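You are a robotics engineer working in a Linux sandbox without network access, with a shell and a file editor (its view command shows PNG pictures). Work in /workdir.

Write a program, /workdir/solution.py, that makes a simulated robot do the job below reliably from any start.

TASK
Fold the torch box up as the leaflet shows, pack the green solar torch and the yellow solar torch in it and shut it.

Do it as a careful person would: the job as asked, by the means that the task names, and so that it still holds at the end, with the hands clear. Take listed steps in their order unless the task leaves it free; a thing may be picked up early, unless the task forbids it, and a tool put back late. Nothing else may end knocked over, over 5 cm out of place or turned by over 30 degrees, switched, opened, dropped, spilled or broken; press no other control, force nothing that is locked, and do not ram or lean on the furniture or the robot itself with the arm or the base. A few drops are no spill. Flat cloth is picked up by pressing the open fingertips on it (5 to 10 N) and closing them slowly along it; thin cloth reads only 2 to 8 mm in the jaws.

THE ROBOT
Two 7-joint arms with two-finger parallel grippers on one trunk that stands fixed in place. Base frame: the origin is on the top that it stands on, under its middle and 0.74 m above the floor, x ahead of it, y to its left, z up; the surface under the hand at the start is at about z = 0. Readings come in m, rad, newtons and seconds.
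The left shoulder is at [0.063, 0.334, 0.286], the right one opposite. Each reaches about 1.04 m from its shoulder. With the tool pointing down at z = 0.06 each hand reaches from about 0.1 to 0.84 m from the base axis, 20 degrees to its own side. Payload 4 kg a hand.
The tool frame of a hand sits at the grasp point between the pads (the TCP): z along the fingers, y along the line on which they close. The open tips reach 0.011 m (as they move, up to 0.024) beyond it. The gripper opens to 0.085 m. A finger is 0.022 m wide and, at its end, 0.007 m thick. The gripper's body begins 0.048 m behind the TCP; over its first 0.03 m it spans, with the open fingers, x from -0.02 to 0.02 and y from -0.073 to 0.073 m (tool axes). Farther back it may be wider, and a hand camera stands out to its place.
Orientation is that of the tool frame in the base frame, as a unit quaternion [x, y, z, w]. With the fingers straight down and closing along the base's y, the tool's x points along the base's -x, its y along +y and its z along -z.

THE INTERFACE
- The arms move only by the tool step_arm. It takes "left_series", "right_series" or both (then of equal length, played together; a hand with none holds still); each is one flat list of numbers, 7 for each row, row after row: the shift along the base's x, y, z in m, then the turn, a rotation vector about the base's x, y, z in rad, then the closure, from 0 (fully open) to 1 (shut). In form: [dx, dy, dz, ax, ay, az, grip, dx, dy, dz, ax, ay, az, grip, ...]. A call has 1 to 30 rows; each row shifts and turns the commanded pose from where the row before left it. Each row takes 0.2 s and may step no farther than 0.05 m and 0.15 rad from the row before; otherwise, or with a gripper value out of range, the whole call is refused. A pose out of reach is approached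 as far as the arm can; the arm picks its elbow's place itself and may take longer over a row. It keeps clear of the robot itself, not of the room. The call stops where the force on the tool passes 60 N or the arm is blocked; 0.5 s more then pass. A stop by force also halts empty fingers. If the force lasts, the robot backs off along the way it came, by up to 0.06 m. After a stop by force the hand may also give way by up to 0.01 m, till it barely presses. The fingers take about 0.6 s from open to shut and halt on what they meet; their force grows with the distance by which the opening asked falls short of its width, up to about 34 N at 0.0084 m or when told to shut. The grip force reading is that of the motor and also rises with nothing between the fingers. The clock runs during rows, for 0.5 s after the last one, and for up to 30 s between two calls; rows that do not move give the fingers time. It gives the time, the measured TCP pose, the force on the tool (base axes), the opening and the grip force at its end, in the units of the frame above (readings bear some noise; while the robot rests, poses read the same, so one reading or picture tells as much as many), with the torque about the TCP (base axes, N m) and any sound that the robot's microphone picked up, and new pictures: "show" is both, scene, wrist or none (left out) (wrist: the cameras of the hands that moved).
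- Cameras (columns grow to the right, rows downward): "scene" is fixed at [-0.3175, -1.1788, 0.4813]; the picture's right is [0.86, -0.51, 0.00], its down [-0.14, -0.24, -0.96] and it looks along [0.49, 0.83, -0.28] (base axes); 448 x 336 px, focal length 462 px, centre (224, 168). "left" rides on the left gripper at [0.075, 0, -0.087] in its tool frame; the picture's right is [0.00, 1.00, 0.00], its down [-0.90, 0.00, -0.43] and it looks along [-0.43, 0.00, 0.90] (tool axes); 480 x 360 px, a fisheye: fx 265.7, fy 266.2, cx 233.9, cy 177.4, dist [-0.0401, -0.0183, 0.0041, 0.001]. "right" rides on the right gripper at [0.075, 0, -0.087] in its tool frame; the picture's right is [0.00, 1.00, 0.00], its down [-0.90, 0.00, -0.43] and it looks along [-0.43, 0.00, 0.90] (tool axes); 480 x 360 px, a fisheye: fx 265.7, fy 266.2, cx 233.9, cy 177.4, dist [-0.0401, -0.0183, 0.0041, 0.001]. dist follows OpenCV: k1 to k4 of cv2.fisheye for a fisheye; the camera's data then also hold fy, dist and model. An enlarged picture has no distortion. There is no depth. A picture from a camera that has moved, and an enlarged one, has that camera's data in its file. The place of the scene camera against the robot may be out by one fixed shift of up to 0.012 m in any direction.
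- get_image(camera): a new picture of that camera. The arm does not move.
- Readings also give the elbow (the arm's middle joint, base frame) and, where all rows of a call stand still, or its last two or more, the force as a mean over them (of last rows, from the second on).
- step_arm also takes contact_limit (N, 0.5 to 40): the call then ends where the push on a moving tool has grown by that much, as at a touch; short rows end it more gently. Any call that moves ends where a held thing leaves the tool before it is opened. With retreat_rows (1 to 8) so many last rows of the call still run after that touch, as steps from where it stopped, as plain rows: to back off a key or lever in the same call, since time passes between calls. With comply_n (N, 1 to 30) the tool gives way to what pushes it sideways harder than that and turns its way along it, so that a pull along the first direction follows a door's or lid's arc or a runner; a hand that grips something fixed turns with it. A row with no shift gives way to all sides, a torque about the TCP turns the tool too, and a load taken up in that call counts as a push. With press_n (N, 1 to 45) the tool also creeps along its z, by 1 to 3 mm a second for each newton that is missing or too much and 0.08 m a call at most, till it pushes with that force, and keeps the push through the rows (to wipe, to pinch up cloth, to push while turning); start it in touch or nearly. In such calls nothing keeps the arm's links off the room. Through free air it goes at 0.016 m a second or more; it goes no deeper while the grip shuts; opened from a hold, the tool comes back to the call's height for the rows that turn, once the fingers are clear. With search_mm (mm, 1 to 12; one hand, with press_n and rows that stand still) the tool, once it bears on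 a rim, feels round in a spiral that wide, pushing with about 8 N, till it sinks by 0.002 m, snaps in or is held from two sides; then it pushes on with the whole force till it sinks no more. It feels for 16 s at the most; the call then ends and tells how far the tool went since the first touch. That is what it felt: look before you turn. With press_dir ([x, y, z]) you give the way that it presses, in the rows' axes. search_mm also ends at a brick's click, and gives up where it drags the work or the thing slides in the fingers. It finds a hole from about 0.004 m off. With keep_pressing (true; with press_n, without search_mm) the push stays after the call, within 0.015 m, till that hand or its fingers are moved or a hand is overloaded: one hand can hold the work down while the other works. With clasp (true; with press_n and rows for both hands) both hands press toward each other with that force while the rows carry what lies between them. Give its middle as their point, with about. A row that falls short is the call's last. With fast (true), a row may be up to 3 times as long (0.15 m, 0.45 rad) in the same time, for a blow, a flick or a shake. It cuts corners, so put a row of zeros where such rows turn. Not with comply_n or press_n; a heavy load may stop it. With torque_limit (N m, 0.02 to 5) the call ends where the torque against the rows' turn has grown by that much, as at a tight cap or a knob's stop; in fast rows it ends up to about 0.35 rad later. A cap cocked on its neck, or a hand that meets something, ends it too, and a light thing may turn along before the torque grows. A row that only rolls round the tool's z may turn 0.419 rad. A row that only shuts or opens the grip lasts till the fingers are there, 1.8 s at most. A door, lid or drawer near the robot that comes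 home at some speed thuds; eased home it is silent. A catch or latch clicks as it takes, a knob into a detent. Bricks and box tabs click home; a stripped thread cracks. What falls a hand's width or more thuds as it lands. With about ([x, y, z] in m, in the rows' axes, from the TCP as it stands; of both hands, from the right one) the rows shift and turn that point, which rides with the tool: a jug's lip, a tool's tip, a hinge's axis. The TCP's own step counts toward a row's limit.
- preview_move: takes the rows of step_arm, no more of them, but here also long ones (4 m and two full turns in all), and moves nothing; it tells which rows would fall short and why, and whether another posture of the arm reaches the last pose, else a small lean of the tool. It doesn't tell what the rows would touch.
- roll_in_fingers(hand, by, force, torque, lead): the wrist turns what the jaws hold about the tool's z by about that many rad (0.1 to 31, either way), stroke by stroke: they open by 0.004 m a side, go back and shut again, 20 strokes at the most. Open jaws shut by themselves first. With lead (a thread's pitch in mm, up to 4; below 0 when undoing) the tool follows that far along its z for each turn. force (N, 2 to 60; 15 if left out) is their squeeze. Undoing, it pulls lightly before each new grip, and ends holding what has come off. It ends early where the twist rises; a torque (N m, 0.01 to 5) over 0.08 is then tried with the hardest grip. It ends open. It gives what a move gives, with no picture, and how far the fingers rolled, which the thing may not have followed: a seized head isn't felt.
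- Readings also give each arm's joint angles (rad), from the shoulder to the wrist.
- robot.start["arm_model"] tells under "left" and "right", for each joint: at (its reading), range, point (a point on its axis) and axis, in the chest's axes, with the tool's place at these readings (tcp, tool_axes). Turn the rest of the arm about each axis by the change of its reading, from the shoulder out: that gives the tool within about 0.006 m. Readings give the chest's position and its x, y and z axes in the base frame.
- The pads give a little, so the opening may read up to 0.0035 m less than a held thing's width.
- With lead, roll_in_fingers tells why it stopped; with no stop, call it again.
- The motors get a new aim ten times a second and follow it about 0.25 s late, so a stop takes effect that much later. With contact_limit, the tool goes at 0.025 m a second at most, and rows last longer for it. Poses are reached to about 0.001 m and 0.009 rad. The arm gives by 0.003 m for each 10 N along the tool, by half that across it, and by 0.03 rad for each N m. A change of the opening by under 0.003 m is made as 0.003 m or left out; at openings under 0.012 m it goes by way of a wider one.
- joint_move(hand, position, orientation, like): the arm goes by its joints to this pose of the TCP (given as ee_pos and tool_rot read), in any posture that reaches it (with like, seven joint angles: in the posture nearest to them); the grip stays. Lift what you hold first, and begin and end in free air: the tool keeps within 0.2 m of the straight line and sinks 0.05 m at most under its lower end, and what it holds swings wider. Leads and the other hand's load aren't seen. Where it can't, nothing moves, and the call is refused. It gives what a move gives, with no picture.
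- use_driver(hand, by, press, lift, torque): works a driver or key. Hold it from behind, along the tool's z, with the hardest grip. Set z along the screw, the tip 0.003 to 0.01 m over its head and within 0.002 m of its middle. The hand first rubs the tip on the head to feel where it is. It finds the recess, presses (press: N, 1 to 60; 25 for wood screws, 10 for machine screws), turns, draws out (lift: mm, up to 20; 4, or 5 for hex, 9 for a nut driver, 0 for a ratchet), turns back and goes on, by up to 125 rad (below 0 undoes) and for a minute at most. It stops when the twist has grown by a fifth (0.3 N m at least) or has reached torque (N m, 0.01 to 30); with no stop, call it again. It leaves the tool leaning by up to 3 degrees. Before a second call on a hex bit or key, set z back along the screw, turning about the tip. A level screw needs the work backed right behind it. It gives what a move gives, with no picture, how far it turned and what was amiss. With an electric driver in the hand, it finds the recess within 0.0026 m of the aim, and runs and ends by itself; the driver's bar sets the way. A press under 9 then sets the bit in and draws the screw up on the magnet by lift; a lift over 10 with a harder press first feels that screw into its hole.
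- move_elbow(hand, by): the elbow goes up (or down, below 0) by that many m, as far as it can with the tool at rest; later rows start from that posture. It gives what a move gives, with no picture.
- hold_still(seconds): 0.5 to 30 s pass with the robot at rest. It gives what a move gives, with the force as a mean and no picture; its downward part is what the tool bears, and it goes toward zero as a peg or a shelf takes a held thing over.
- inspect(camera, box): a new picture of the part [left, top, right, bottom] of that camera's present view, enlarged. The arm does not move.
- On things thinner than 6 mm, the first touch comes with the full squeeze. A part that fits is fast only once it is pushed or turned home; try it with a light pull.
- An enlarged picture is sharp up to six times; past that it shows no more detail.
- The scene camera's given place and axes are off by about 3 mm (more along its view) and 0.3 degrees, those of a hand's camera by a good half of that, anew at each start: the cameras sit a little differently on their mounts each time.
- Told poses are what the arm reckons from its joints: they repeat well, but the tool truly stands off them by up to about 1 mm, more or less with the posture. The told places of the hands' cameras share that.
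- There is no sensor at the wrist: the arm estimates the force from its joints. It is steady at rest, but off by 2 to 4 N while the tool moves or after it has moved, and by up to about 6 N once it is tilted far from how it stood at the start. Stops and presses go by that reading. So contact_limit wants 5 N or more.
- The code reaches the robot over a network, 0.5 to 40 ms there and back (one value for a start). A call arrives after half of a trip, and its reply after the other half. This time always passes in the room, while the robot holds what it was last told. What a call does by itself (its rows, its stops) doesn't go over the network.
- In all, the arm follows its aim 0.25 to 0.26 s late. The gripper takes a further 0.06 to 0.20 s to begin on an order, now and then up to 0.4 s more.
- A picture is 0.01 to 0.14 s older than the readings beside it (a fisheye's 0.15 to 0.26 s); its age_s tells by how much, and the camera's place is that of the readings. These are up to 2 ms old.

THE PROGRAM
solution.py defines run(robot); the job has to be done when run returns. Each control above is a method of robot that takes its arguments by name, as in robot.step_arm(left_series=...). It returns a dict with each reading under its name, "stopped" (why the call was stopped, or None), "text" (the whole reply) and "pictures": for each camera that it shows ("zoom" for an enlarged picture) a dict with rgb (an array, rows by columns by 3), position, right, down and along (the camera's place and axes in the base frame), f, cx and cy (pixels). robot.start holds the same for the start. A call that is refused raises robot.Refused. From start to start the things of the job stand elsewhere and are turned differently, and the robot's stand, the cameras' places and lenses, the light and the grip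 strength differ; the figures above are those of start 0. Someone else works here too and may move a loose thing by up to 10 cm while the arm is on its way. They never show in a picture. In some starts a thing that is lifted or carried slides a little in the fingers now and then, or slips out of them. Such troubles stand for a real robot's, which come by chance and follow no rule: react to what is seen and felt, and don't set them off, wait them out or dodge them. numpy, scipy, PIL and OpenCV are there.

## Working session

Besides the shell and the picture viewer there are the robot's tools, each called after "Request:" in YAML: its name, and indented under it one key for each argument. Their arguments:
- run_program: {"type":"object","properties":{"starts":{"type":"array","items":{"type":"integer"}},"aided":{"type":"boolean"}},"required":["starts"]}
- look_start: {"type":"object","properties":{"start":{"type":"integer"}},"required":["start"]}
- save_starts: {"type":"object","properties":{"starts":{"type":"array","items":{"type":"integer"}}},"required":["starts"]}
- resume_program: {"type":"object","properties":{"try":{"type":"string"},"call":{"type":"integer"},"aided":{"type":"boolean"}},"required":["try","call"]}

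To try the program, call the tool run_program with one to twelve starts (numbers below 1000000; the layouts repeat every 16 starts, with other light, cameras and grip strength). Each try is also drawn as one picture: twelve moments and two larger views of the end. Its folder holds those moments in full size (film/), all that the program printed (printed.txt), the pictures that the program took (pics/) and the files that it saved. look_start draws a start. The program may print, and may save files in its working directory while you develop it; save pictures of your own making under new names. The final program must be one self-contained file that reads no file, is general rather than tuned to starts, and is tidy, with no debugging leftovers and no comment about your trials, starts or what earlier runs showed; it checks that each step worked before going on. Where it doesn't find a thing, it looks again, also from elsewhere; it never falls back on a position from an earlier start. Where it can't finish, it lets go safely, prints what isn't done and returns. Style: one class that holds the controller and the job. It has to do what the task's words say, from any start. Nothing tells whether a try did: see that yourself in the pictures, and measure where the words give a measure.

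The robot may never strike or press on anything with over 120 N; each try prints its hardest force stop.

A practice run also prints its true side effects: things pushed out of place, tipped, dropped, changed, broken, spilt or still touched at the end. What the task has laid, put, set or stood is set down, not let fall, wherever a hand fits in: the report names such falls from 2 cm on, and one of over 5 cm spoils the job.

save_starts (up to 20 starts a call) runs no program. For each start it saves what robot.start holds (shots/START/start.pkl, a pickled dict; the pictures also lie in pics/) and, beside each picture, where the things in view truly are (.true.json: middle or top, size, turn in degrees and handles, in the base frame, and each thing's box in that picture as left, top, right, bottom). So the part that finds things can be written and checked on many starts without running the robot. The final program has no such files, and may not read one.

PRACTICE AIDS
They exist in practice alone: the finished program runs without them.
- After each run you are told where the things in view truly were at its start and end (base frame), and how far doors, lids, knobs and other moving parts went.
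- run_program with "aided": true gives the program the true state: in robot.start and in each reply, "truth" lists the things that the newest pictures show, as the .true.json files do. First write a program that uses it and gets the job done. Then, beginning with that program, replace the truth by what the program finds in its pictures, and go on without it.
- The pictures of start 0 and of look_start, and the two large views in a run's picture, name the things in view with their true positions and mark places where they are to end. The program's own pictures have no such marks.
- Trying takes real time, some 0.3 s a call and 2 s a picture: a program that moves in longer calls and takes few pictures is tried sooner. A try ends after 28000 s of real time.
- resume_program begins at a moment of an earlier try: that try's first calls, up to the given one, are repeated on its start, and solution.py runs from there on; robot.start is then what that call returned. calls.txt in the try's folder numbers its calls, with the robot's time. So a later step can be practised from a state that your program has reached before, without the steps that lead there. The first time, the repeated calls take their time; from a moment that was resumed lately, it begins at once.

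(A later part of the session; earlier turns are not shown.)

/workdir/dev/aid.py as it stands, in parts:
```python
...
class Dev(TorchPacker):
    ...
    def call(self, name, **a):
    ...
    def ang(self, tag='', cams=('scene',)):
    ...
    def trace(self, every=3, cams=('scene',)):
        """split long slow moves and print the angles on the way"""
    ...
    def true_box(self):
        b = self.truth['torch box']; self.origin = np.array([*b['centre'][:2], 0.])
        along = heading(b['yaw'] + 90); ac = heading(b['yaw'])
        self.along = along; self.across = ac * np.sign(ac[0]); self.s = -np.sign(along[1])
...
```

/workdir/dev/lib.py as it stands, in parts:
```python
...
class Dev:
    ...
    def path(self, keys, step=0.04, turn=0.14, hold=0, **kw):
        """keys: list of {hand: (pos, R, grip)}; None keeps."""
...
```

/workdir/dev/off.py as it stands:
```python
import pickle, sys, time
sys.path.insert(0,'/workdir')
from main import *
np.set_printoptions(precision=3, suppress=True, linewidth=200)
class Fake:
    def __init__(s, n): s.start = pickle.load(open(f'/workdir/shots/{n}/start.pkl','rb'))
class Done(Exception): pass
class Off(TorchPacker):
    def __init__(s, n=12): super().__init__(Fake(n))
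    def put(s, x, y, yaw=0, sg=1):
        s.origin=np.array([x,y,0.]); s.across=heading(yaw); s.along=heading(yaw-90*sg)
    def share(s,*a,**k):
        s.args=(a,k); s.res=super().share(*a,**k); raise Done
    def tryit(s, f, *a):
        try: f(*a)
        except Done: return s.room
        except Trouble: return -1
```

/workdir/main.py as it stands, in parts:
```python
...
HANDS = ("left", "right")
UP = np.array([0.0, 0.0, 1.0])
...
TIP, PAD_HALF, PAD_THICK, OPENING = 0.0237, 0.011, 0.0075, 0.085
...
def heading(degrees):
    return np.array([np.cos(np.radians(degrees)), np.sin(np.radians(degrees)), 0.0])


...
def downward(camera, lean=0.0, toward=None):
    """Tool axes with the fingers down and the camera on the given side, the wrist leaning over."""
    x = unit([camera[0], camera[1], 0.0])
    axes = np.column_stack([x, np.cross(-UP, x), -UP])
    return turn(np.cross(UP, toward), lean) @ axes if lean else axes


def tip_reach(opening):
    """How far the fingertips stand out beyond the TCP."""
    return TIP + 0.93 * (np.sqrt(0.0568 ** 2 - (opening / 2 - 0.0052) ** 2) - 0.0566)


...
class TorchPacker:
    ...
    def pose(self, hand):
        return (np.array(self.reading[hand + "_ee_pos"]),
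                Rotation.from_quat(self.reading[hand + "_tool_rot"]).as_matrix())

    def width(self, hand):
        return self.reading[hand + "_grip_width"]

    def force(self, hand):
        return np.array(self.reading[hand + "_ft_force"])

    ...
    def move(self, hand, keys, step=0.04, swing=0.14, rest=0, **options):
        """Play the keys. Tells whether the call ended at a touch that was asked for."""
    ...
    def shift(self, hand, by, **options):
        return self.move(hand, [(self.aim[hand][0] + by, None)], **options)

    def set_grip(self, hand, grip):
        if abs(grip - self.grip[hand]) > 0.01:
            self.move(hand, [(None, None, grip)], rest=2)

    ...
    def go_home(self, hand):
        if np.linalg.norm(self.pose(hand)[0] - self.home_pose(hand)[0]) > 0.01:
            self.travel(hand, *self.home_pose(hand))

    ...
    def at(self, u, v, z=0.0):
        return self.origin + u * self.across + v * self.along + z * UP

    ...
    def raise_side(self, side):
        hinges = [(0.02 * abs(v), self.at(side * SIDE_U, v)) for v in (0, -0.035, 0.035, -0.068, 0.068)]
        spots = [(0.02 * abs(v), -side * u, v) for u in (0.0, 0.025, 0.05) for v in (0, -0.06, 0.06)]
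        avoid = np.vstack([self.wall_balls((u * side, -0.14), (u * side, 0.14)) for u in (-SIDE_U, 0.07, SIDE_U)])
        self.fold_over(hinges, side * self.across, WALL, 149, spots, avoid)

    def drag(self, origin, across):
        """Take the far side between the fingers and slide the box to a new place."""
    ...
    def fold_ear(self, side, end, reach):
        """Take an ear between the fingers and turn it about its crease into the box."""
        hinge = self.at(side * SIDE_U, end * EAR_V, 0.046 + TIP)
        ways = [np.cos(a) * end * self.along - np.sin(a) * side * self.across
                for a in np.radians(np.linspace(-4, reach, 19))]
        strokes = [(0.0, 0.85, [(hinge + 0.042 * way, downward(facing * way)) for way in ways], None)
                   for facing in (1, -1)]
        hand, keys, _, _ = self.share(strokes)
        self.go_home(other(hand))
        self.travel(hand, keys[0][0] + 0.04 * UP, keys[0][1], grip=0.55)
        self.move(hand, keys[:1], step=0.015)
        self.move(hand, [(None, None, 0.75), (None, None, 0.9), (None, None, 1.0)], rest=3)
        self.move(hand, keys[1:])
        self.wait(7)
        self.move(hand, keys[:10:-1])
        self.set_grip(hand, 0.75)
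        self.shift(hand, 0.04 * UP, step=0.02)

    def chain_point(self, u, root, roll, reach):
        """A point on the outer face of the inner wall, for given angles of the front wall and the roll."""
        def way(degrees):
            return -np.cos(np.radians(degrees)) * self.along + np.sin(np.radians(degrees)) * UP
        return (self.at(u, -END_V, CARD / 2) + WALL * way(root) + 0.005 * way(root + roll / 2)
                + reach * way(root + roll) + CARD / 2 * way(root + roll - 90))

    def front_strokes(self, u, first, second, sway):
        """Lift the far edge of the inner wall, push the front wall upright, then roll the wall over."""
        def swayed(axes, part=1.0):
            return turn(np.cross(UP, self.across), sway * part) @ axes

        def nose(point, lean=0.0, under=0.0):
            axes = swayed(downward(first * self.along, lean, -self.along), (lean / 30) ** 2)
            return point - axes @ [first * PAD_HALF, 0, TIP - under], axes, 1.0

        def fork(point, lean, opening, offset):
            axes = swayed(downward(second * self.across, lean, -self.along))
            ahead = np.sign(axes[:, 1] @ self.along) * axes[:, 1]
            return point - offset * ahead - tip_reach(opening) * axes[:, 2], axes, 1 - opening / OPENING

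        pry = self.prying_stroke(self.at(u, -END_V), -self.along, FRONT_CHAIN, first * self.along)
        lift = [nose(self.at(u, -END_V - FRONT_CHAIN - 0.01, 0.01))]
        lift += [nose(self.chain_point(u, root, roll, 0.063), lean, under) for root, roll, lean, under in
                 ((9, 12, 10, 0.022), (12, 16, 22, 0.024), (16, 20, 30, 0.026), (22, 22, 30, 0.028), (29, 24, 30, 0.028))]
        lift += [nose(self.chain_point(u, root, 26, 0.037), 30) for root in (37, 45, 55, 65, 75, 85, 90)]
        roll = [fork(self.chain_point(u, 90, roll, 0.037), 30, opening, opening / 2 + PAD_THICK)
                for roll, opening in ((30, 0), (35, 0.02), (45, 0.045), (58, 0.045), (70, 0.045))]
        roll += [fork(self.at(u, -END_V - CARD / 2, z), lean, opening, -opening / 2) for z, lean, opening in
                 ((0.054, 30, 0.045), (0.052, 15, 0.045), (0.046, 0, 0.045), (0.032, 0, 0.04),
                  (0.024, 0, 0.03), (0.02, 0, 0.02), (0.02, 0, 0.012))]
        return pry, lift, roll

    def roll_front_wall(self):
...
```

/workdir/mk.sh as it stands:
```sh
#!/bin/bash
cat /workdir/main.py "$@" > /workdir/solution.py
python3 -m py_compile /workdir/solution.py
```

Request:
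resume_program:
  try: "runs/020_start12"
  call: 100
  aided: true

```text
start 12: the program ran to its end; ended at 338 s after 60 calls; force stops 0; side effects: none; picture: runs/024_start12/film.png
truly, at the start (base frame, m): torch box middle [0.244, -0.089, 0.001], turned 166.0 degrees; green solar torch middle [0.254, -0.553, 0.024], turned 120.0 degrees; torch box inside top [0.244, -0.091, 0.002], turned 166.0 degrees; yellow solar torch middle [0.245, 0.199, 0.024], turned 86.0 degrees; torch box left front ear middle [0.403, -0.016, 0.001], turned to -0.0 degrees (shut 90.0, open 0.0); torch box left side middle [0.377, -0.122, 0.001], turned to -0.0 degrees (shut 90.0, open 0.0); torch box front wall middle [0.272, 0.023, 0.001], turned to -0.0 degrees (shut 90.0, open 0.0); torch box wall top middle [0.28, 0.057, 0.001], turned to -0.0 degrees (shut 90.0, open 0.0); solar lid middle [0.167, -0.95, 0.005], turned 90.0 degrees; torch box inner wall middle [0.288, 0.091, 0.001], turned to -0.0 degrees (shut 90.0, open 0.0); torch box left back ear middle [0.351, -0.228, 0.001], turned to 0.0 degrees (shut 90.0, open 0.0); torch box back wall middle [0.217, -0.201, 0.001], turned to -0.0 degrees (shut 90.0, open 0.0); mirror cone middle [0.037, -0.95, 0.009], turned 90.0 degrees; torch box right front ear middle [0.138, 0.049, 0.001], turned to -0.0 degrees (shut 90.0, open 0.0); torch box right side middle [0.112, -0.057, 0.001], turned to -0.0 degrees (shut 90.0, open 0.0); torch box left lid wing middle [0.312, -0.344, 0.001], turned to 0.0 degrees (shut 90.0, open 0.0)
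truly, at the end (base frame, m): torch box middle [0.257, -0.079, 0.001], turned 180.0 degrees; green solar torch middle [0.254, -0.553, 0.024], turned 120.0 degrees; torch box inside top [0.257, -0.08, 0.002], turned 180.0 degrees; yellow solar torch middle [0.193, -0.7, 0.024], turned 90.0 degrees; torch box left lid wing middle [0.382, -0.31, 0.001], turned to 0.1 degrees (shut 90.0, open 0.0); torch box lid middle [0.256, -0.306, 0.001], turned to -0.1 degrees (shut 90.0, open 0.0); torch box left back ear middle [0.332, -0.161, 0.035], turned to 85.4 degrees (shut 90.0, open 0.0); torch box lid flap middle [0.256, -0.413, 0.001], turned to 0.1 degrees (shut 90.0, open 0.0); torch box back wall middle [0.256, -0.194, 0.001], turned to 0.1 degrees (shut 90.0, open 0.0); torch box right back ear middle [0.181, -0.161, 0.035], turned to 85.3 degrees (shut 90.0, open 0.0); torch box right lid wing middle [0.13, -0.31, 0.001], turned to 0.5 degrees (shut 90.0, open 0.0); torch box left side middle [0.362, -0.079, 0.034], turned to 87.1 degrees (shut 90.0, open 0.0); torch box wall top middle [0.257, 0.044, 0.055], turned to 40.6 degrees (shut 90.0, open 0.0); torch box inner wall middle [0.257, 0.015, 0.072], turned to 61.8 degrees (shut 90.0, open 0.0); torch box right side middle [0.152, -0.079, 0.034], turned to 87.7 degrees (shut 90.0, open 0.0); torch box front wall middle [0.257, 0.024, 0.027], turned to 51.4 degrees (shut 90.0, open 0.0)
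truly, parts that move: torch box left front ear turns from 90 (shut) to 0 (open) degrees: -0 at the start, -0 to 94.8 on the way, 85.8 at the end; torch box left side turns from 90 (shut) to 0 (open) degrees: -0 at the start, -0 to 88.7 on the way, 87.1 at the end; torch box front wall turns from 90 (shut) to 0 (open) degrees: -0 at the start, -0 to 90.6 on the way, 51.4 at the end; torch box wall top turns from 90 (shut) to 0 (open) degrees: -0 at the start, -14.1 to 71.9 on the way, 40.6 at the end; torch box inner wall turns from 90 (shut) to 0 (open) degrees: -0 at the start, -14.5 to 108.9 on the way, 61.8 at the end; torch box left back ear turns from 90 (shut) to 0 (open) degrees: 0 at the start, 0 to 85.4 on the way, 85.4 at the end; torch box back wall turns from 90 (shut) to 0 (open) degrees: -0 at the start, -0 to 0.1 on the way, 0.1 at the end; torch box right front ear turns from 90 (shut) to 0 (open) degrees: -0 at the start, -0 to 96.1 on the way, 86.5 at the end
#109     2 F=[4. 6. 1.] w=0.0: fw=2 iw=2 lbe=85 lfe=86 ls=87 rbe=85 rfe=86 rs=88 wt=2 box=(0.256, -0.079, 180.0, 0) 
#111     4 F=[0. 3. 1.] w=0.0: fw=6 iw=7 wt=8 
#113     6 F=[1. 3. 2.] w=0.0: fw=12 iw=10 wt=11 
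#115     8 F=[1. 3. 1.] w=0.0: fw=20 iw=12 wt=13 
#117     10 F=[2. 3. 1.] w=0.0: fw=25 
#119   held:  
#122     2 F=[3. 8. 2.] w=0.0: fw=20 iw=-14 wt=-14 
#124     4 F=[ 0.  1. -0.] w=0.0: fw=28 iw=-5 wt=2 
#126     6 F=[0. 1. 0.] w=0.0: fw=38 iw=0 wt=7 
#128     8 F=[-0.  2.  1.] w=0.0: fw=52 
#130     10 F=[0. 2. 0.] w=0.0: fw=71 lfe=88 ls=86 rfe=88 rs=87 wt=6 
#132     12 F=[ 1.  2. -0.] w=0.0: fw=90 iw=2 lfe=90 rfe=90 wt=7 
#134     14 F=[1. 3. 0.] w=0.0: iw=13 wt=10 
#136   held:  
#138     2 F=[1. 1. 1.] w=19.8: iw=17 lfe=91 rfe=92 wt=13 
#140     4 F=[2. 1. 4.] w=45.1: fw=91 iw=22 lfe=94 rfe=96 wt=32 
#142     6 F=[-0.  1.  3.] w=44.8: iw=20 lfe=95 rfe=95 wt=61 
#144     8 F=[2. 1. 2.] w=45.1: fw=90 iw=57 lfe=93 ls=87 rfe=93 wt=65 
#146     10 F=[ 0. -2.  1.] w=30.4: fw=89 iw=83 lfe=90 ls=88 rfe=90 rs=88 wt=71 
#148     12 F=[ 0. -2.  1.] w=12.5: fw=90 iw=104 wt=72 
#150   held: box=(0.257, -0.079, 180.0, 0) 
#153   held: iw=109 ls=89 rs=89 wt=71 
#157 rolled: fw=55 iw=64 lfe=86 ls=87 rfe=87 rs=88 wt=41 | t=330 room 0.020 elb 0.17 F 19
#160 end: fw=51 iw=62 rfe=86 | t=338 room 0.020 elb 0.00 F 3
```

```bash
cd /workdir && sed -n 146,156p runs/024_start12/calls.txt; cat > dev/t4.py <<'E'
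def run(robot):
    j = Dev(robot, 150); j.true_box(); hand = 'left'
    def st(tag):
        j.call('get_image', camera='scene'); T = j.truth
        print(tag, {n[:9]: T[n]['now'] for n in ('front wall', 'wall top', 'inner wall', 'left side', 'left front ear')}, 'z %.4f' % j.pose(hand)[0][2], 'F', j.force(hand).round(0), 'w %.1f' % (1000 * j.width(hand)), j.reading[hand + '_grasp_force'])
    st('start')
    for w in (0.008, 0.004):
        j.set_grip(hand, 1 - w / OPENING); st('w %.3f' % w)
    for i in range(6):
        j.shift(hand, -0.002 * UP, step=0.002, rest=1); st('down')
    j.call('inspect', camera='left', box=[120, 150, 360, 330])
    j.set_grip(hand, 0.6); st('open')
E
./mk.sh dev/aid.py dev/t4.py
```

```text
146 320.9 s get_image
147 321.8 s step_arm
148 321.9 s get_image
149 323.4 s hold_still
150 323.4 s get_image
151 324.7 s step_arm
152 326.2 s hold_still
153 326.2 s get_image
154 327.6 s step_arm
155 328.9 s step_arm
156 330.0 s step_arm
```

Request:
resume_program:
  try: "runs/024_start12"
  call: 150
  aided: true

```text
start 12: the program ran to its end; ended at 334 s after 20 calls; force stops 0; side effects: twin box is still touched; twin box inner is still touched; picture: runs/025_start12/film.png
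truly, at the start (base frame, m): torch box middle [0.244, -0.089, 0.001], turned 166.0 degrees; green solar torch middle [0.254, -0.553, 0.024], turned 120.0 degrees; torch box inside top [0.244, -0.091, 0.002], turned 166.0 degrees; yellow solar torch middle [0.245, 0.199, 0.024], turned 86.0 degrees; torch box left front ear middle [0.403, -0.016, 0.001], turned to -0.0 degrees (shut 90.0, open 0.0); torch box left side middle [0.377, -0.122, 0.001], turned to -0.0 degrees (shut 90.0, open 0.0); torch box front wall middle [0.272, 0.023, 0.001], turned to -0.0 degrees (shut 90.0, open 0.0); torch box wall top middle [0.28, 0.057, 0.001], turned to -0.0 degrees (shut 90.0, open 0.0); solar lid middle [0.167, -0.95, 0.005], turned 90.0 degrees; torch box inner wall middle [0.288, 0.091, 0.001], turned to -0.0 degrees (shut 90.0, open 0.0); torch box left back ear middle [0.351, -0.228, 0.001], turned to 0.0 degrees (shut 90.0, open 0.0); torch box back wall middle [0.217, -0.201, 0.001], turned to -0.0 degrees (shut 90.0, open 0.0); mirror cone middle [0.037, -0.95, 0.009], turned 90.0 degrees; torch box right front ear middle [0.138, 0.049, 0.001], turned to -0.0 degrees (shut 90.0, open 0.0); torch box right side middle [0.112, -0.057, 0.001], turned to -0.0 degrees (shut 90.0, open 0.0); torch box left lid wing middle [0.312, -0.344, 0.001], turned to 0.0 degrees (shut 90.0, open 0.0)
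truly, at the end (base frame, m): torch box middle [0.257, -0.079, 0.001], turned 180.0 degrees; green solar torch middle [0.254, -0.553, 0.024], turned 120.0 degrees; torch box inside top [0.257, -0.08, 0.002], turned 180.0 degrees; yellow solar torch middle [0.193, -0.7, 0.024], turned 90.0 degrees; torch box front wall middle [0.257, 0.003, 0.034], turned to 89.2 degrees (shut 90.0, open 0.0); torch box inner wall middle [0.257, -0.009, 0.038], turned to 101.5 degrees (shut 90.0, open 0.0); torch box wall top middle [0.257, 0.001, 0.068], turned to 64.0 degrees (shut 90.0, open 0.0); torch box left front ear middle [0.332, 0.001, 0.034], turned to 89.6 degrees (shut 90.0, open 0.0); torch box back wall middle [0.256, -0.194, 0.001], turned to 0.1 degrees (shut 90.0, open 0.0); torch box right back ear middle [0.182, -0.161, 0.034], turned to 85.3 degrees (shut 90.0, open 0.0); torch box left back ear middle [0.331, -0.162, 0.034], turned to 85.4 degrees (shut 90.0, open 0.0); torch box right front ear middle [0.182, 0.001, 0.034], turned to 89.6 degrees (shut 90.0, open 0.0); torch box left side middle [0.361, -0.079, 0.034], turned to 88.7 degrees (shut 90.0, open 0.0); torch box right side middle [0.152, -0.079, 0.034], turned to 88.7 degrees (shut 90.0, open 0.0); torch box lid middle [0.256, -0.306, 0.001], turned to -0.1 degrees (shut 90.0, open 0.0); torch box right lid wing middle [0.13, -0.31, 0.001], turned to 0.5 degrees (shut 90.0, open 0.0)
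truly, parts that move: torch box left front ear turns from 90 (shut) to 0 (open) degrees: -0 at the start, -0 to 94.8 on the way, 89.6 at the end; torch box left side turns from 90 (shut) to 0 (open) degrees: -0 at the start, -0 to 88.7 on the way, 88.7 at the end; torch box front wall turns from 90 (shut) to 0 (open) degrees: -0 at the start, -0 to 90.6 on the way, 89.2 at the end; torch box wall top turns from 90 (shut) to 0 (open) degrees: -0 at the start, -14.1 to 71.7 on the way, 64 at the end; torch box inner wall turns from 90 (shut) to 0 (open) degrees: -0 at the start, -14.5 to 108.5 on the way, 101.5 at the end; torch box left back ear turns from 90 (shut) to 0 (open) degrees: 0 at the start, 0 to 85.4 on the way, 85.4 at the end; torch box back wall turns from 90 (shut) to 0 (open) degrees: -0 at the start, -0 to 0.1 on the way, 0.1 at the end; torch box right front ear turns from 90 (shut) to 0 (open) degrees: -0 at the start, -0 to 96.1 on the way, 89.6 at the end
start {'front wal': 89.6, 'wall top': 71.5, 'inner wal': 103.7, 'left side': 88.4, 'left fron': 89.9} z 0.0438 F [-0. -1.  2.] w 12.5 0.7
w 0.008 {'front wal': 89.8, 'wall top': 71.7, 'inner wal': 106.9, 'left side': 88.5, 'left fron': 90.0} z 0.0437 F [1. 1. 1.] w 7.7 0.9
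w 0.004 {'front wal': 89.9, 'wall top': 71.7, 'inner wal': 108.5, 'left side': 88.6, 'left fron': 89.7} z 0.0438 F [3. 2. 1.] w 6.4 10.4
down {'front wal': 89.8, 'wall top': 71.7, 'inner wal': 108.5, 'left side': 88.6, 'left fron': 89.7} z 0.0438 F [1. 2. 6.] w 6.4 10.0
down {'front wal': 89.8, 'wall top': 71.7, 'inner wal': 108.5, 'left side': 88.6, 'left fron': 89.6} z 0.0438 F [ 0.  3. 10.] w 6.4 9.8
down {'front wal': 89.9, 'wall top': 71.7, 'inner wal': 108.5, 'left side': 88.7, 'left fron': 89.6} z 0.0433 F [ 0.  4. 13.] w 6.4 9.8
down {'front wal': 90.2, 'wall top': 71.7, 'inner wal': 108.5, 'left side': 88.7, 'left fron': 89.8} z 0.0412 F [ 1.  4. 14.] w 6.4 10.2
down {'front wal': 90.3, 'wall top': 71.7, 'inner wal': 108.4, 'left side': 88.7, 'left fron': 89.9} z 0.0397 F [ 2.  5. 14.] w 6.4 10.5
down {'front wal': 90.3, 'wall top': 71.7, 'inner wal': 108.4, 'left side': 88.7, 'left fron': 89.9} z 0.0375 F [ 1.  6. 14.] w 6.4 10.3
open {'front wal': 89.2, 'wall top': 64.0, 'inner wal': 101.5, 'left side': 88.7, 'left fron': 89.6} z 0.0375 F [1. 0. 2.] w 33.9 0.3
```

```bash
cd /workdir && python3 - <<'E'
s=open('main.py').read()
s=s.replace("WALL, 149, spots, avoid)","WALL, 160, spots, avoid)")
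s=s.replace("((9, 12, 10, 0.022), (12, 16, 22, 0.024), (16, 20, 30, 0.026), (22, 22, 30, 0.028), (29, 24, 30, 0.028))]","((12, 2, 5, 0.018), (17, 6, 18, 0.02), (22, 10, 30, 0.023), (28, 14, 30, 0.026), (35, 16, 30, 0.028))]")
s=s.replace("self.chain_point(u, root, 26, 0.037), 30) for root in (37, 45, 55, 65, 75, 85, 90)]","self.chain_point(u, root, 18, 0.037), 30) for root in (45, 55, 65, 75, 85, 90)]")
open('main.py','w').write(s)
E
cat > dev/t4.py <<'E'
def run(robot):
    j = Dev(robot, 16); j.true_box(); j.table_end = 0.39
    w = j.wait
    def wait(s): w(s); j.ang('  held F=%s %s' % (j.force('left').round(), j.force('right').round()))
    j.wait = wait
    j.raise_side(1); j.ang('far side'); j.true_box()
    j.drag(np.array([0.255, 0.0, 0]), heading(0)); j.ang('dragged'); j.true_box()
    j.raise_side(-1); j.ang('near side'); j.true_box()
E
./mk.sh dev/aid.py dev/t4.py; cat > /tmp/a.py <<'E'
import sys; sys.path.insert(0,'/workdir/dev')
from off import *
j=Off()
for x in (0.22,0.24,0.26):
  for y in (0.06,0.03,0,-0.03,-0.06,-0.09):
    j.put(x,y); print(x,y,np.array([j.tryit(j.raise_side,-1)]+[j.tryit(j.fold_ear,s,e,148) for s in (1,-1) for e in (1,-1)]+[j.tryit(j.roll_front_wall)]))
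E
python3 /tmp/a.py
```

```text
0.22 0.06 [ 0.03   0.088  0.055  0.02   0.006 -1.   ]
0.22 0.03 [ 0.007  0.092  0.073  0.009  0.027 -1.   ]
0.22 0 [-1.     0.092  0.092  0.011  0.011 -1.   ]
0.22 -0.03 [ 0.007  0.073  0.092  0.027  0.009 -1.   ]
0.22 -0.06 [ 0.03   0.055  0.088  0.006  0.02  -1.   ]
0.22 -0.09 [ 0.03   0.039  0.084 -1.    -1.     0.004]
0.24 0.06 [ 0.03   0.091  0.071  0.027  0.019 -1.   ]
0.24 0.03 [ 0.008  0.096  0.088  0.027  0.042 -1.   ]
0.24 0 [-1.     0.101  0.101  0.029  0.029 -1.   ]
0.24 -0.03 [ 0.008  0.088  0.096  0.042  0.027 -1.   ]
0.24 -0.06 [0.03  0.071 0.091 0.019 0.027 0.009]
0.24 -0.09 [0.03  0.056 0.087 0.001 0.006 0.02 ]
0.26 0.06 [ 0.03   0.03   0.087  0.039  0.034 -1.   ]
0.26 0.03 [ 0.01   0.1    0.103  0.046  0.054 -1.   ]
0.26 0 [-1.     0.104  0.104  0.047  0.047 -1.   ]
0.26 -0.03 [0.01  0.103 0.1   0.054 0.046 0.011]
0.26 -0.06 [0.03  0.087 0.095 0.034 0.039 0.024]
0.26 -0.09 [0.03  0.072 0.091 0.017 0.021 0.02 ]
```

```bash
cd /workdir && sed -i 's/\[0.255, 0.0, 0\]/[0.26, -0.065, 0]/' dev/t4.py && ./mk.sh dev/aid.py dev/t4.py
```

```text
(no output)
```

Request:
resume_program:
  try: "runs/015_start12"
  call: 16
  aided: true

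```text
start 12: the program ran to its end; ended at 144 s after 47 calls; force stops 0; side effects: none; picture: runs/026_start12/film.png
truly, at the start (base frame, m): torch box middle [0.244, -0.089, 0.001], turned 166.0 degrees; green solar torch middle [0.254, -0.553, 0.024], turned 120.0 degrees; torch box inside top [0.244, -0.091, 0.002], turned 166.0 degrees; yellow solar torch middle [0.245, 0.199, 0.024], turned 86.0 degrees; torch box left front ear middle [0.403, -0.016, 0.001], turned to -0.0 degrees (shut 90.0, open 0.0); torch box left side middle [0.377, -0.122, 0.001], turned to -0.0 degrees (shut 90.0, open 0.0); torch box front wall middle [0.272, 0.023, 0.001], turned to -0.0 degrees (shut 90.0, open 0.0); torch box wall top middle [0.28, 0.057, 0.001], turned to -0.0 degrees (shut 90.0, open 0.0); solar lid middle [0.167, -0.95, 0.005], turned 90.0 degrees; torch box inner wall middle [0.288, 0.091, 0.001], turned to -0.0 degrees (shut 90.0, open 0.0); torch box left back ear middle [0.351, -0.228, 0.001], turned to 0.0 degrees (shut 90.0, open 0.0); torch box back wall middle [0.217, -0.201, 0.001], turned to -0.0 degrees (shut 90.0, open 0.0); mirror cone middle [0.037, -0.95, 0.009], turned 90.0 degrees; torch box right front ear middle [0.138, 0.049, 0.001], turned to -0.0 degrees (shut 90.0, open 0.0); torch box right side middle [0.112, -0.057, 0.001], turned to -0.0 degrees (shut 90.0, open 0.0); torch box left lid wing middle [0.312, -0.344, 0.001], turned to 0.0 degrees (shut 90.0, open 0.0)
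truly, at the end (base frame, m): torch box middle [0.261, -0.065, 0.001], turned -180.0 degrees; green solar torch middle [0.254, -0.553, 0.024], turned 120.0 degrees; torch box inside top [0.261, -0.066, 0.002], turned -180.0 degrees; yellow solar torch middle [0.193, -0.7, 0.024], turned 90.0 degrees; torch box left side middle [0.364, -0.064, 0.034], turned to 89.9 degrees (shut 90.0, open 0.0); torch box right back ear middle [0.145, -0.171, 0.034], turned to -29.6 degrees (shut 90.0, open 0.0); torch box right side middle [0.159, -0.065, 0.034], turned to 92.4 degrees (shut 90.0, open 0.0); torch box back wall middle [0.261, -0.18, 0.001], turned to 0.1 degrees (shut 90.0, open 0.0); torch box left back ear middle [0.38, -0.169, 0.034], turned to -30.9 degrees (shut 90.0, open 0.0); torch box front wall middle [0.26, 0.051, 0.001], turned to 0.0 degrees (shut 90.0, open 0.0); torch box left front ear middle [0.379, 0.041, 0.034], turned to -31.0 degrees (shut 90.0, open 0.0); torch box wall top middle [0.26, 0.086, 0.001], turned to -0.0 degrees (shut 90.0, open 0.0); torch box right front ear middle [0.143, 0.04, 0.034], turned to -29.7 degrees (shut 90.0, open 0.0); torch box right lid wing middle [0.136, -0.296, 0.001], turned to 0.3 degrees (shut 90.0, open 0.0); torch box inner wall middle [0.26, 0.121, 0.001], turned to -0.0 degrees (shut 90.0, open 0.0); torch box lid middle [0.262, -0.291, 0.001], turned to -0.1 degrees (shut 90.0, open 0.0)
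truly, parts that move: torch box left front ear turns from 90 (shut) to 0 (open) degrees: -0 at the start, -58.8 to -0 on the way, -31 at the end; torch box left side turns from 90 (shut) to 0 (open) degrees: -0 at the start, -0 to 157.9 on the way, 89.9 at the end; torch box front wall turns from 90 (shut) to 0 (open) degrees: -0 at the start, -0 to 0.1 on the way, 0 at the end; torch box wall top turns from 90 (shut) to 0 (open) degrees: -0 at the start, -0 to -0 on the way, -0 at the end; torch box inner wall turns from 90 (shut) to 0 (open) degrees: -0 at the start, -0 to -0 on the way, -0 at the end; torch box left back ear turns from 90 (shut) to 0 (open) degrees: 0 at the start, -58.8 to 0 on the way, -30.9 at the end; torch box back wall turns from 90 (shut) to 0 (open) degrees: -0 at the start, -0.2 to 0.1 on the way, 0.1 at the end; torch box right front ear turns from 90 (shut) to 0 (open) degrees: -0 at the start, -56.9 to 0.1 on the way, -29.7 at the end
#27   held F=[-1.  3. 15.] [ 6. -3.  0.]: ls=36 box=(0.244, -0.09, 166.0, 0) 
#31   held F=[-1.  2. 15.] [ 3. -0.  4.]: lbe=-59 lfe=-59 ls=158 
#35 far side: lbe=-31 lfe=-31 ls=93 | t=85 room 0.035 elb 0.11 F 17
#44 dragged: ls=90 box=(0.26, -0.065, -180.0, 0) | t=100 room 0.097 elb 0.05 F 2
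#55   held F=[-6.  1.  2.] [-2. -1. 11.]: rs=36 
#59   held F=[-3.  2.  6.] [-1. -1. 10.]: rbe=-57 rfe=-57 rs=157 box=(0.261, -0.065, -180.0, 0) 
#63 near side: rbe=-30 rfe=-30 rs=92 | t=144 room 0.030 elb 0.09 F 19
```

```bash
cd /workdir && python3 - <<'E'
s=open('main.py').read()
s=s.replace("np.linspace(-4, reach, 19)","np.linspace(-27, reach, 21)")
s=s.replace("self.move(hand, keys[:10:-1])","self.move(hand, keys[:12:-1])")
open('main.py','w').write(s)
E
cat > dev/t3.py <<'E'
def run(robot):
    j = Dev(robot, 63); j.true_box(); j.table_end = 0.39
    for end in (1, -1):
        for side in (1, -1):
            j.fold_ear(side, end, 153); j.ang('ear'); j.true_box()
    w = j.wait
    def wait(s): w(s); j.ang('  held')
    j.wait = wait; j.trace(3)
    j.roll_front_wall(); j.ang('rolled')
    for h in HANDS: j.go_home(h)
    j.ang('end')
E
./mk.sh dev/aid.py dev/t3.py
```

```text
(no output)
```

Request:
resume_program:
  try: "runs/026_start12"
  call: 63
  aided: true

```text
start 12: the program ran to its end; ended at 344 s after 88 calls; force stops 0; side effects: none; picture: runs/027_start12/film.png
truly, at the start (base frame, m): torch box middle [0.244, -0.089, 0.001], turned 166.0 degrees; green solar torch middle [0.254, -0.553, 0.024], turned 120.0 degrees; torch box inside top [0.244, -0.091, 0.002], turned 166.0 degrees; yellow solar torch middle [0.245, 0.199, 0.024], turned 86.0 degrees; torch box left front ear middle [0.403, -0.016, 0.001], turned to -0.0 degrees (shut 90.0, open 0.0); torch box left side middle [0.377, -0.122, 0.001], turned to -0.0 degrees (shut 90.0, open 0.0); torch box front wall middle [0.272, 0.023, 0.001], turned to -0.0 degrees (shut 90.0, open 0.0); torch box wall top middle [0.28, 0.057, 0.001], turned to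 -0.0 degrees (shut 90.0, open 0.0); solar lid middle [0.167, -0.95, 0.005], turned 90.0 degrees; torch box inner wall middle [0.288, 0.091, 0.001], turned to -0.0 degrees (shut 90.0, open 0.0); torch box left back ear middle [0.351, -0.228, 0.001], turned to 0.0 degrees (shut 90.0, open 0.0); torch box back wall middle [0.217, -0.201, 0.001], turned to -0.0 degrees (shut 90.0, open 0.0); mirror cone middle [0.037, -0.95, 0.009], turned 90.0 degrees; torch box right front ear middle [0.138, 0.049, 0.001], turned to -0.0 degrees (shut 90.0, open 0.0); torch box right side middle [0.112, -0.057, 0.001], turned to -0.0 degrees (shut 90.0, open 0.0); torch box left lid wing middle [0.312, -0.344, 0.001], turned to 0.0 degrees (shut 90.0, open 0.0)
truly, at the end (base frame, m): torch box middle [0.263, -0.062, 0.001], turned -175.0 degrees; green solar torch middle [0.254, -0.553, 0.024], turned 120.0 degrees; torch box inside top [0.263, -0.063, 0.002], turned -175.0 degrees; yellow solar torch middle [0.193, -0.7, 0.024], turned 90.0 degrees; torch box lid middle [0.281, -0.288, 0.001], turned to -0.1 degrees (shut 90.0, open 0.0); torch box left lid wing middle [0.406, -0.282, 0.001], turned to 0.3 degrees (shut 90.0, open 0.0); torch box lid flap middle [0.289, -0.395, 0.001], turned to 0.0 degrees (shut 90.0, open 0.0); torch box left back ear middle [0.343, -0.137, 0.034], turned to 87.3 degrees (shut 90.0, open 0.0); torch box back wall middle [0.272, -0.177, 0.001], turned to 0.1 degrees (shut 90.0, open 0.0); torch box right lid wing middle [0.156, -0.302, 0.001], turned to 0.2 degrees (shut 90.0, open 0.0); torch box right back ear middle [0.195, -0.15, 0.034], turned to 84.6 degrees (shut 90.0, open 0.0); torch box left side middle [0.366, -0.054, 0.034], turned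 to 90.0 degrees (shut 90.0, open 0.0); torch box wall top middle [0.257, 0.018, 0.068], turned to 79.1 degrees (shut 90.0, open 0.0); torch box left front ear middle [0.33, 0.023, 0.034], turned to 89.6 degrees (shut 90.0, open 0.0); torch box right side middle [0.16, -0.07, 0.034], turned to 90.0 degrees (shut 90.0, open 0.0); torch box front wall middle [0.256, 0.02, 0.034], turned to 89.7 degrees (shut 90.0, open 0.0)
truly, parts that move: torch box left front ear turns from 90 (shut) to 0 (open) degrees: -0 at the start, -58.8 to 149.3 on the way, 89.6 at the end; torch box left side turns from 90 (shut) to 0 (open) degrees: -0 at the start, -0 to 157.9 on the way, 90 at the end; torch box front wall turns from 90 (shut) to 0 (open) degrees: -0 at the start, -0 to 90.4 on the way, 89.7 at the end; torch box wall top turns from 90 (shut) to 0 (open) degrees: -0 at the start, -0 to 101.1 on the way, 79.1 at the end; torch box inner wall turns from 90 (shut) to 0 (open) degrees: -0 at the start, -0.8 to 104.3 on the way, 100.2 at the end; torch box left back ear turns from 90 (shut) to 0 (open) degrees: 0 at the start, -58.8 to 150.2 on the way, 87.3 at the end; torch box back wall turns from 90 (shut) to 0 (open) degrees: -0 at the start, -0.5 to 0.2 on the way, 0.1 at the end; torch box right front ear turns from 90 (shut) to 0 (open) degrees: -0 at the start, -56.9 to 150.9 on the way, 89.6 at the end
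#74 ear: lbe=87 lfe=-31 ls=90 rbe=-30 rfe=-30 rs=92 box=(0.266, -0.062, 178.0, 0) | t=182 room 0.085 elb 0.07 F 2
#85 ear: rbe=85 rs=90 box=(0.256, -0.052, -177.0, 0) | t=216 room 0.017 elb 0.08 F 3
#95 ear: lfe=86 box=(0.263, -0.057, -173.0, 0) | t=247 room 0.082 elb 0.12 F 2
#106 ear: rfe=88 box=(0.262, -0.062, -175.0, 0) | t=281 room 0.002 elb 0.10 F 4
#114     3 F=[1. 6. 0.] w=0.0: fw=2 iw=6 wt=6 
#116     6 F=[0. 5. 2.] w=0.0: fw=10 iw=13 wt=13 box=(0.263, -0.062, -175.0, 0) 
#118     9 F=[-0.  4.  3.] w=0.0: fw=22 iw=14 wt=16 
#120   held:  
#123     3 F=[0. 1. 0.] w=0.0: fw=15 iw=4 wt=8 
#125     6 F=[0. 2. 2.] w=0.0: fw=33 iw=8 wt=12 
#127     9 F=[-1.  2.  0.] w=0.0: fw=66 iw=6 lfe=88 ls=89 rfe=89 wt=10 
#129     12 F=[ 1.  2. -1.] w=0.0: fw=90 iw=7 lfe=90 rfe=90 wt=11 
#131   held:  
#133     3 F=[1. 1. 4.] w=45.4: iw=13 wt=31 
#135     6 F=[-2.  1.  3.] w=45.4: iw=11 wt=71 
#137     9 F=[ 2. -1.  4.] w=40.6: iw=35 ls=90 wt=101 
#139     12 F=[-0. -0.  9.] w=17.9: fw=89 iw=70 wt=96 
#141   held: iw=73 wt=93 
#144   held: fw=90 iw=104 wt=76 
#148 rolled: iw=100 wt=79 | t=337 room 0.008 elb 0.18 F 22
#151 end:  | t=344 room 0.008 elb 0.09 F 3
```

```bash
cd /workdir && sed -n 137,149p runs/027_start12/calls.txt | tr '\n' ';'; cat > dev/t4.py <<'E'
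def run(robot):
    j = Dev(robot, 137); j.true_box(); hand = 'left'
    def st(tag):
        r = j.reading
        extra = [l for l in r['text'].split('\n') if not l.startswith(('left_', 'right_', 'chest', 'time'))]
        j.call('get_image', camera='scene'); T = j.truth
        print(tag, [T[n]['now'] for n in ('front wall', 'wall top', 'inner wall', 'left side')], 'z %.4f' % j.pose(hand)[0][2], 'F', j.force(hand).round(0), 'w %.1f' % (1000 * j.width(hand)), r[hand + '_grasp_force'], extra, [k for k in r if not k.startswith(('left', 'right', 'chest'))] if tag == 'w 0.020' else '')
    p, R = j.pose(hand); n = np.sign(R[:, 1] @ j.along) * R[:, 1]; w0 = j.width(hand); z0 = p[2] - tip_reach(w0)
    print(p, z0, w0)
    for z, w in ((0.024, 0.03), (0.02, 0.02), (0.02, 0.012), (0.02, 0.007), (0.02, 0.003)):
        q = p + n * (w - w0) / 2; q[2] = z + tip_reach(w)
        j.move(hand, [(q, None, 1 - w / OPENING)], step=0.012, rest=2); st('w %.3f' % w)
    for i in range(3):
        j.shift(hand, -0.003 * UP, step=0.002, rest=1); st('down')
    j.set_grip(hand, 0.6); st('open')
E
./mk.sh dev/aid.py dev/t4.py
```

```text
137 326.6 s get_image;138 327.7 s step_arm;139 327.7 s get_image;140 329.3 s hold_still;141 329.3 s get_image;142 330.6 s step_arm;143 332.1 s hold_still;144 332.1 s get_image;145 334.3 s step_arm;146 335.6 s step_arm;147 336.7 s step_arm;148 336.7 s get_image;149 339.7 s step_arm;
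```

Request:
resume_program:
  try: "runs/027_start12"
  call: 137
  aided: true

```text
start 12: the program crashed; ended at 332 s after 7 calls; force stops 0; side effects: twin box is still touched; twin box front is still touched; twin box inner is still touched; picture: runs/028_start12/film.png
truly, at the start (base frame, m): torch box middle [0.244, -0.089, 0.001], turned 166.0 degrees; green solar torch middle [0.254, -0.553, 0.024], turned 120.0 degrees; torch box inside top [0.244, -0.091, 0.002], turned 166.0 degrees; yellow solar torch middle [0.245, 0.199, 0.024], turned 86.0 degrees; torch box left front ear middle [0.403, -0.016, 0.001], turned to -0.0 degrees (shut 90.0, open 0.0); torch box left side middle [0.377, -0.122, 0.001], turned to -0.0 degrees (shut 90.0, open 0.0); torch box front wall middle [0.272, 0.023, 0.001], turned to -0.0 degrees (shut 90.0, open 0.0); torch box wall top middle [0.28, 0.057, 0.001], turned to -0.0 degrees (shut 90.0, open 0.0); solar lid middle [0.167, -0.95, 0.005], turned 90.0 degrees; torch box inner wall middle [0.288, 0.091, 0.001], turned to -0.0 degrees (shut 90.0, open 0.0); torch box left back ear middle [0.351, -0.228, 0.001], turned to 0.0 degrees (shut 90.0, open 0.0); torch box back wall middle [0.217, -0.201, 0.001], turned to -0.0 degrees (shut 90.0, open 0.0); mirror cone middle [0.037, -0.95, 0.009], turned 90.0 degrees; torch box right front ear middle [0.138, 0.049, 0.001], turned to -0.0 degrees (shut 90.0, open 0.0); torch box right side middle [0.112, -0.057, 0.001], turned to -0.0 degrees (shut 90.0, open 0.0); torch box left lid wing middle [0.312, -0.344, 0.001], turned to 0.0 degrees (shut 90.0, open 0.0)
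truly, at the end (base frame, m): torch box middle [0.263, -0.062, 0.001], turned -175.0 degrees; green solar torch middle [0.254, -0.553, 0.024], turned 120.0 degrees; torch box inside top [0.263, -0.064, 0.002], turned -175.0 degrees; yellow solar torch middle [0.193, -0.7, 0.024], turned 90.0 degrees; torch box inner wall middle [0.257, 0.015, 0.035], turned to 96.2 degrees (shut 90.0, open 0.0); torch box front wall middle [0.256, 0.02, 0.034], turned to 89.6 degrees (shut 90.0, open 0.0); torch box wall top middle [0.256, 0.017, 0.067], turned to 83.2 degrees (shut 90.0, open 0.0); torch box right back ear middle [0.195, -0.15, 0.034], turned to 84.6 degrees (shut 90.0, open 0.0); torch box right side middle [0.16, -0.071, 0.034], turned to 90.0 degrees (shut 90.0, open 0.0); torch box back wall middle [0.272, -0.177, 0.001], turned to 0.0 degrees (shut 90.0, open 0.0); torch box right front ear middle [0.183, 0.011, 0.034], turned to 89.6 degrees (shut 90.0, open 0.0); torch box left back ear middle [0.343, -0.137, 0.034], turned to 87.3 degrees (shut 90.0, open 0.0); torch box left side middle [0.366, -0.054, 0.034], turned to 90.0 degrees (shut 90.0, open 0.0); torch box lid middle [0.281, -0.288, 0.001], turned to -0.0 degrees (shut 90.0, open 0.0); torch box right lid wing middle [0.156, -0.302, 0.001], turned to 0.2 degrees (shut 90.0, open 0.0); torch box left lid wing middle [0.407, -0.282, 0.001], turned to 0.3 degrees (shut 90.0, open 0.0)
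truly, parts that move: torch box left front ear turns from 90 (shut) to 0 (open) degrees: -0 at the start, -31 to 149.3 on the way, 89.6 at the end; torch box left side turns from 90 (shut) to 0 (open) degrees: -0 at the start, -0 to 90.4 on the way, 90 at the end; torch box front wall turns from 90 (shut) to 0 (open) degrees: -0 at the start, -0 to 90.4 on the way, 89.6 at the end; torch box wall top turns from 90 (shut) to 0 (open) degrees: -0 at the start, -0 to 101.9 on the way, 83.2 at the end; torch box inner wall turns from 90 (shut) to 0 (open) degrees: -0 at the start, -0.8 to 96.2 on the way, 96.2 at the end; torch box left back ear turns from 90 (shut) to 0 (open) degrees: 0 at the start, -30.9 to 150.2 on the way, 87.3 at the end; torch box back wall turns from 90 (shut) to 0 (open) degrees: -0 at the start, -0.5 to 0.2 on the way, 0 at the end; torch box right front ear turns from 90 (shut) to 0 (open) degrees: -0 at the start, -29.7 to 150.9 on the way, 89.6 at the end
[0.282  0.0024 0.0541] 0.03211483113748713 0.0406
w 0.030 [90.4, 101.9, 49.5, 90.0] z 0.0467 F [ 1. -0.  3.] w 30.4 0.9 ["left joints allow a turn about the tool's z of: [5.061, -2.967]"] 
w 0.020 [90.4, 101.7, 61.4, 90.0] z 0.0439 F [2. 0. 3.] w 20.8 1.7 ["left joints allow a turn about the tool's z of: [5.061, -2.967]"] ['stopped', 'text', 'time', 'truth', 'pictures']
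w 0.012 [89.3, 88.7, 79.8, 90.0] z 0.0445 F [ 0. -0.  6.] w 16.3 19.2 ["left joints allow a turn about the tool's z of: [5.061, -2.967]"] 
Traceback (most recent call last):
  File "solution.py", line 625, in run
    j.move(hand, [(q, None, 1 - w / OPENING)], step=0.012, rest=2); st('w %.3f' % w)
    ~~~~~~^^^^^^^^^^^^^^^^^^^^^^^^^^^^^^^^^^^^^^^^^^^^^^^^^^^^^^^^
  File "solution.py", line 140, in move
    raise Trouble(f"the {hand} hand was {reply['stopped']}")
<run_path>.Trouble: the left hand was stopped in row 3 (left hand): the held thing left the tool; the commanded pose is now the measured one
```

```bash
cd /workdir && python3 - <<'E'
s=open('dev/t4.py').read()
s=s.replace("        j.move(hand, [(q, None, 1 - w / OPENING)], step=0.012, rest=2); st('w %.3f' % w)","""        try: j.move(hand, [(q, None, 1 - w / OPENING)], step=0.012, rest=2)
        except Trouble as e: print(e)
        st('w %.3f' % w)""")
s=s.replace("startswith(('left_', 'right_', 'chest', 'time'))]\n        j.call","startswith(('left_', 'right_', 'chest', 'time', 'left joints'))]\n        j.call")
s=s.replace("    j.set_grip(hand, 0.6); st('open')","""    j.set_grip(hand, 0.6); st('open')
    j.shift(hand, 0.07 * UP); j.set_grip(hand, 1.0)
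    p = j.at(0, -0.0795, 0.074 + TIP); j.move(hand, [(p, downward(j.pose(hand)[1][:, 0]))]); st('above')
    for i in range(5):
        j.shift(hand, -0.003 * UP, step=0.002, rest=1); st('press')
    j.shift(hand, 0.03 * UP); st('off')""")
open('dev/t4.py','w').write(s)
E
./mk.sh dev/aid.py dev/t4.py
```

```text
(no output)
```

Request:
resume_program:
  try: "runs/027_start12"
  call: 137
  aided: true

```text
start 12: the program ran to its end; ended at 349 s after 34 calls; force stops 0; side effects: twin box is still touched; picture: runs/029_start12/film.png
truly, at the start (base frame, m): torch box middle [0.244, -0.089, 0.001], turned 166.0 degrees; green solar torch middle [0.254, -0.553, 0.024], turned 120.0 degrees; torch box inside top [0.244, -0.091, 0.002], turned 166.0 degrees; yellow solar torch middle [0.245, 0.199, 0.024], turned 86.0 degrees; torch box left front ear middle [0.403, -0.016, 0.001], turned to -0.0 degrees (shut 90.0, open 0.0); torch box left side middle [0.377, -0.122, 0.001], turned to -0.0 degrees (shut 90.0, open 0.0); torch box front wall middle [0.272, 0.023, 0.001], turned to -0.0 degrees (shut 90.0, open 0.0); torch box wall top middle [0.28, 0.057, 0.001], turned to -0.0 degrees (shut 90.0, open 0.0); solar lid middle [0.167, -0.95, 0.005], turned 90.0 degrees; torch box inner wall middle [0.288, 0.091, 0.001], turned to -0.0 degrees (shut 90.0, open 0.0); torch box left back ear middle [0.351, -0.228, 0.001], turned to 0.0 degrees (shut 90.0, open 0.0); torch box back wall middle [0.217, -0.201, 0.001], turned to -0.0 degrees (shut 90.0, open 0.0); mirror cone middle [0.037, -0.95, 0.009], turned 90.0 degrees; torch box right front ear middle [0.138, 0.049, 0.001], turned to -0.0 degrees (shut 90.0, open 0.0); torch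 box right side middle [0.112, -0.057, 0.001], turned to -0.0 degrees (shut 90.0, open 0.0); torch box left lid wing middle [0.312, -0.344, 0.001], turned to 0.0 degrees (shut 90.0, open 0.0)
truly, at the end (base frame, m): torch box middle [0.263, -0.062, 0.001], turned -175.0 degrees; green solar torch middle [0.254, -0.553, 0.024], turned 120.0 degrees; torch box inside top [0.263, -0.063, 0.002], turned -175.0 degrees; yellow solar torch middle [0.193, -0.7, 0.024], turned 90.0 degrees; torch box wall top middle [0.257, 0.018, 0.067], turned to 92.3 degrees (shut 90.0, open 0.0); torch box right back ear middle [0.195, -0.15, 0.034], turned to 84.6 degrees (shut 90.0, open 0.0); torch box inner wall middle [0.257, 0.015, 0.034], turned to 87.1 degrees (shut 90.0, open 0.0); torch box front wall middle [0.256, 0.02, 0.034], turned to 89.6 degrees (shut 90.0, open 0.0); torch box right side middle [0.16, -0.07, 0.034], turned to 90.0 degrees (shut 90.0, open 0.0); torch box back wall middle [0.272, -0.177, 0.001], turned to 0.1 degrees (shut 90.0, open 0.0); torch box left front ear middle [0.33, 0.023, 0.034], turned to 89.6 degrees (shut 90.0, open 0.0); torch box left back ear middle [0.343, -0.137, 0.034], turned to 87.3 degrees (shut 90.0, open 0.0); torch box left side middle [0.366, -0.054, 0.034], turned to 90.0 degrees (shut 90.0, open 0.0); torch box lid middle [0.281, -0.288, 0.001], turned to -0.1 degrees (shut 90.0, open 0.0); torch box right lid wing middle [0.156, -0.302, 0.001], turned to 0.2 degrees (shut 90.0, open 0.0); torch box left lid wing middle [0.407, -0.282, 0.001], turned to 0.3 degrees (shut 90.0, open 0.0)
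truly, parts that move: torch box left front ear turns from 90 (shut) to 0 (open) degrees: -0 at the start, -0 to 90.1 on the way, 89.6 at the end; torch box left side turns from 90 (shut) to 0 (open) degrees: -0 at the start, -0 to 90 on the way, 90 at the end; torch box front wall turns from 90 (shut) to 0 (open) degrees: -0 at the start, -0 to 90.4 on the way, 89.6 at the end; torch box wall top turns from 90 (shut) to 0 (open) degrees: -0 at the start, -0 to 101.5 on the way, 92.3 at the end; torch box inner wall turns from 90 (shut) to 0 (open) degrees: -0 at the start, -0 to 94.5 on the way, 87.1 at the end; torch box left back ear turns from 90 (shut) to 0 (open) degrees: 0 at the start, 0 to 87.3 on the way, 87.3 at the end; torch box back wall turns from 90 (shut) to 0 (open) degrees: -0 at the start, -0 to 0.1 on the way, 0.1 at the end; torch box right front ear turns from 90 (shut) to 0 (open) degrees: -0 at the start, -0 to -0 on the way, -0 at the end
[0.282  0.0024 0.0541] 0.03211483113748713 0.0406
w 0.030 [90.4, 101.5, 49.7, 90.0] z 0.0465 F [1. 1. 2.] w 30.7 2.2 [] 
w 0.020 [90.3, 101.2, 62.1, 90.0] z 0.0444 F [1. 1. 4.] w 20.5 7.7 [] ['stopped', 'text', 'time', 'truth', 'pictures']
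w 0.012 [89.3, 90.3, 77.7, 90.0] z 0.0449 F [-0. -1.  5.] w 16.6 17.0 [] 
w 0.007 [90.0, 85.3, 94.5, 90.0] z 0.0432 F [0. 2. 4.] w 7.0 2.3 [] 
w 0.003 [89.6, 86.0, 94.4, 90.0] z 0.0431 F [ 2. -2.  2.] w 6.4 12.6 [] 
down [89.6, 86.0, 94.4, 90.0] z 0.0431 F [ 1. -2.  9.] w 6.4 12.7 [] 
down [89.6, 87.4, 93.0, 90.0] z 0.0430 F [ 1. -0. 16.] w 6.4 12.7 [] 
   [152] heard: click, click
down [89.6, 88.1, 92.3, 90.0] z 0.0411 F [ 1. -0. 19.] w 6.7 13.1 ['heard: click, click'] 
open [89.6, 88.0, 91.4, 90.0] z 0.0411 F [ 1. -1.  3.] w 33.6 0.0 [] 
above [89.6, 88.0, 91.4, 90.0] z 0.0972 F [2. 1. 1.] w 0.0 34.1 [] 
press [89.6, 88.0, 91.4, 90.0] z 0.0939 F [2. 1. 2.] w 0.0 33.6 [] 
press [89.8, 88.1, 91.3, 90.0] z 0.0921 F [1. 1. 6.] w 0.0 32.1 [] 
press [90.4, 88.3, 91.1, 90.0] z 0.0917 F [-1.  1. 12.] w 0.0 31.8 [] 
press [90.4, 88.3, 91.1, 90.0] z 0.0915 F [-2.  2. 18.] w 0.0 31.5 [] 
press [90.4, 92.2, 87.2, 90.0] z 0.0913 F [-3.  3. 25.] w 0.0 32.0 [] 
off [89.6, 92.3, 87.1, 90.0] z 0.1119 F [2. 0. 1.] w 0.0 33.8 []
```

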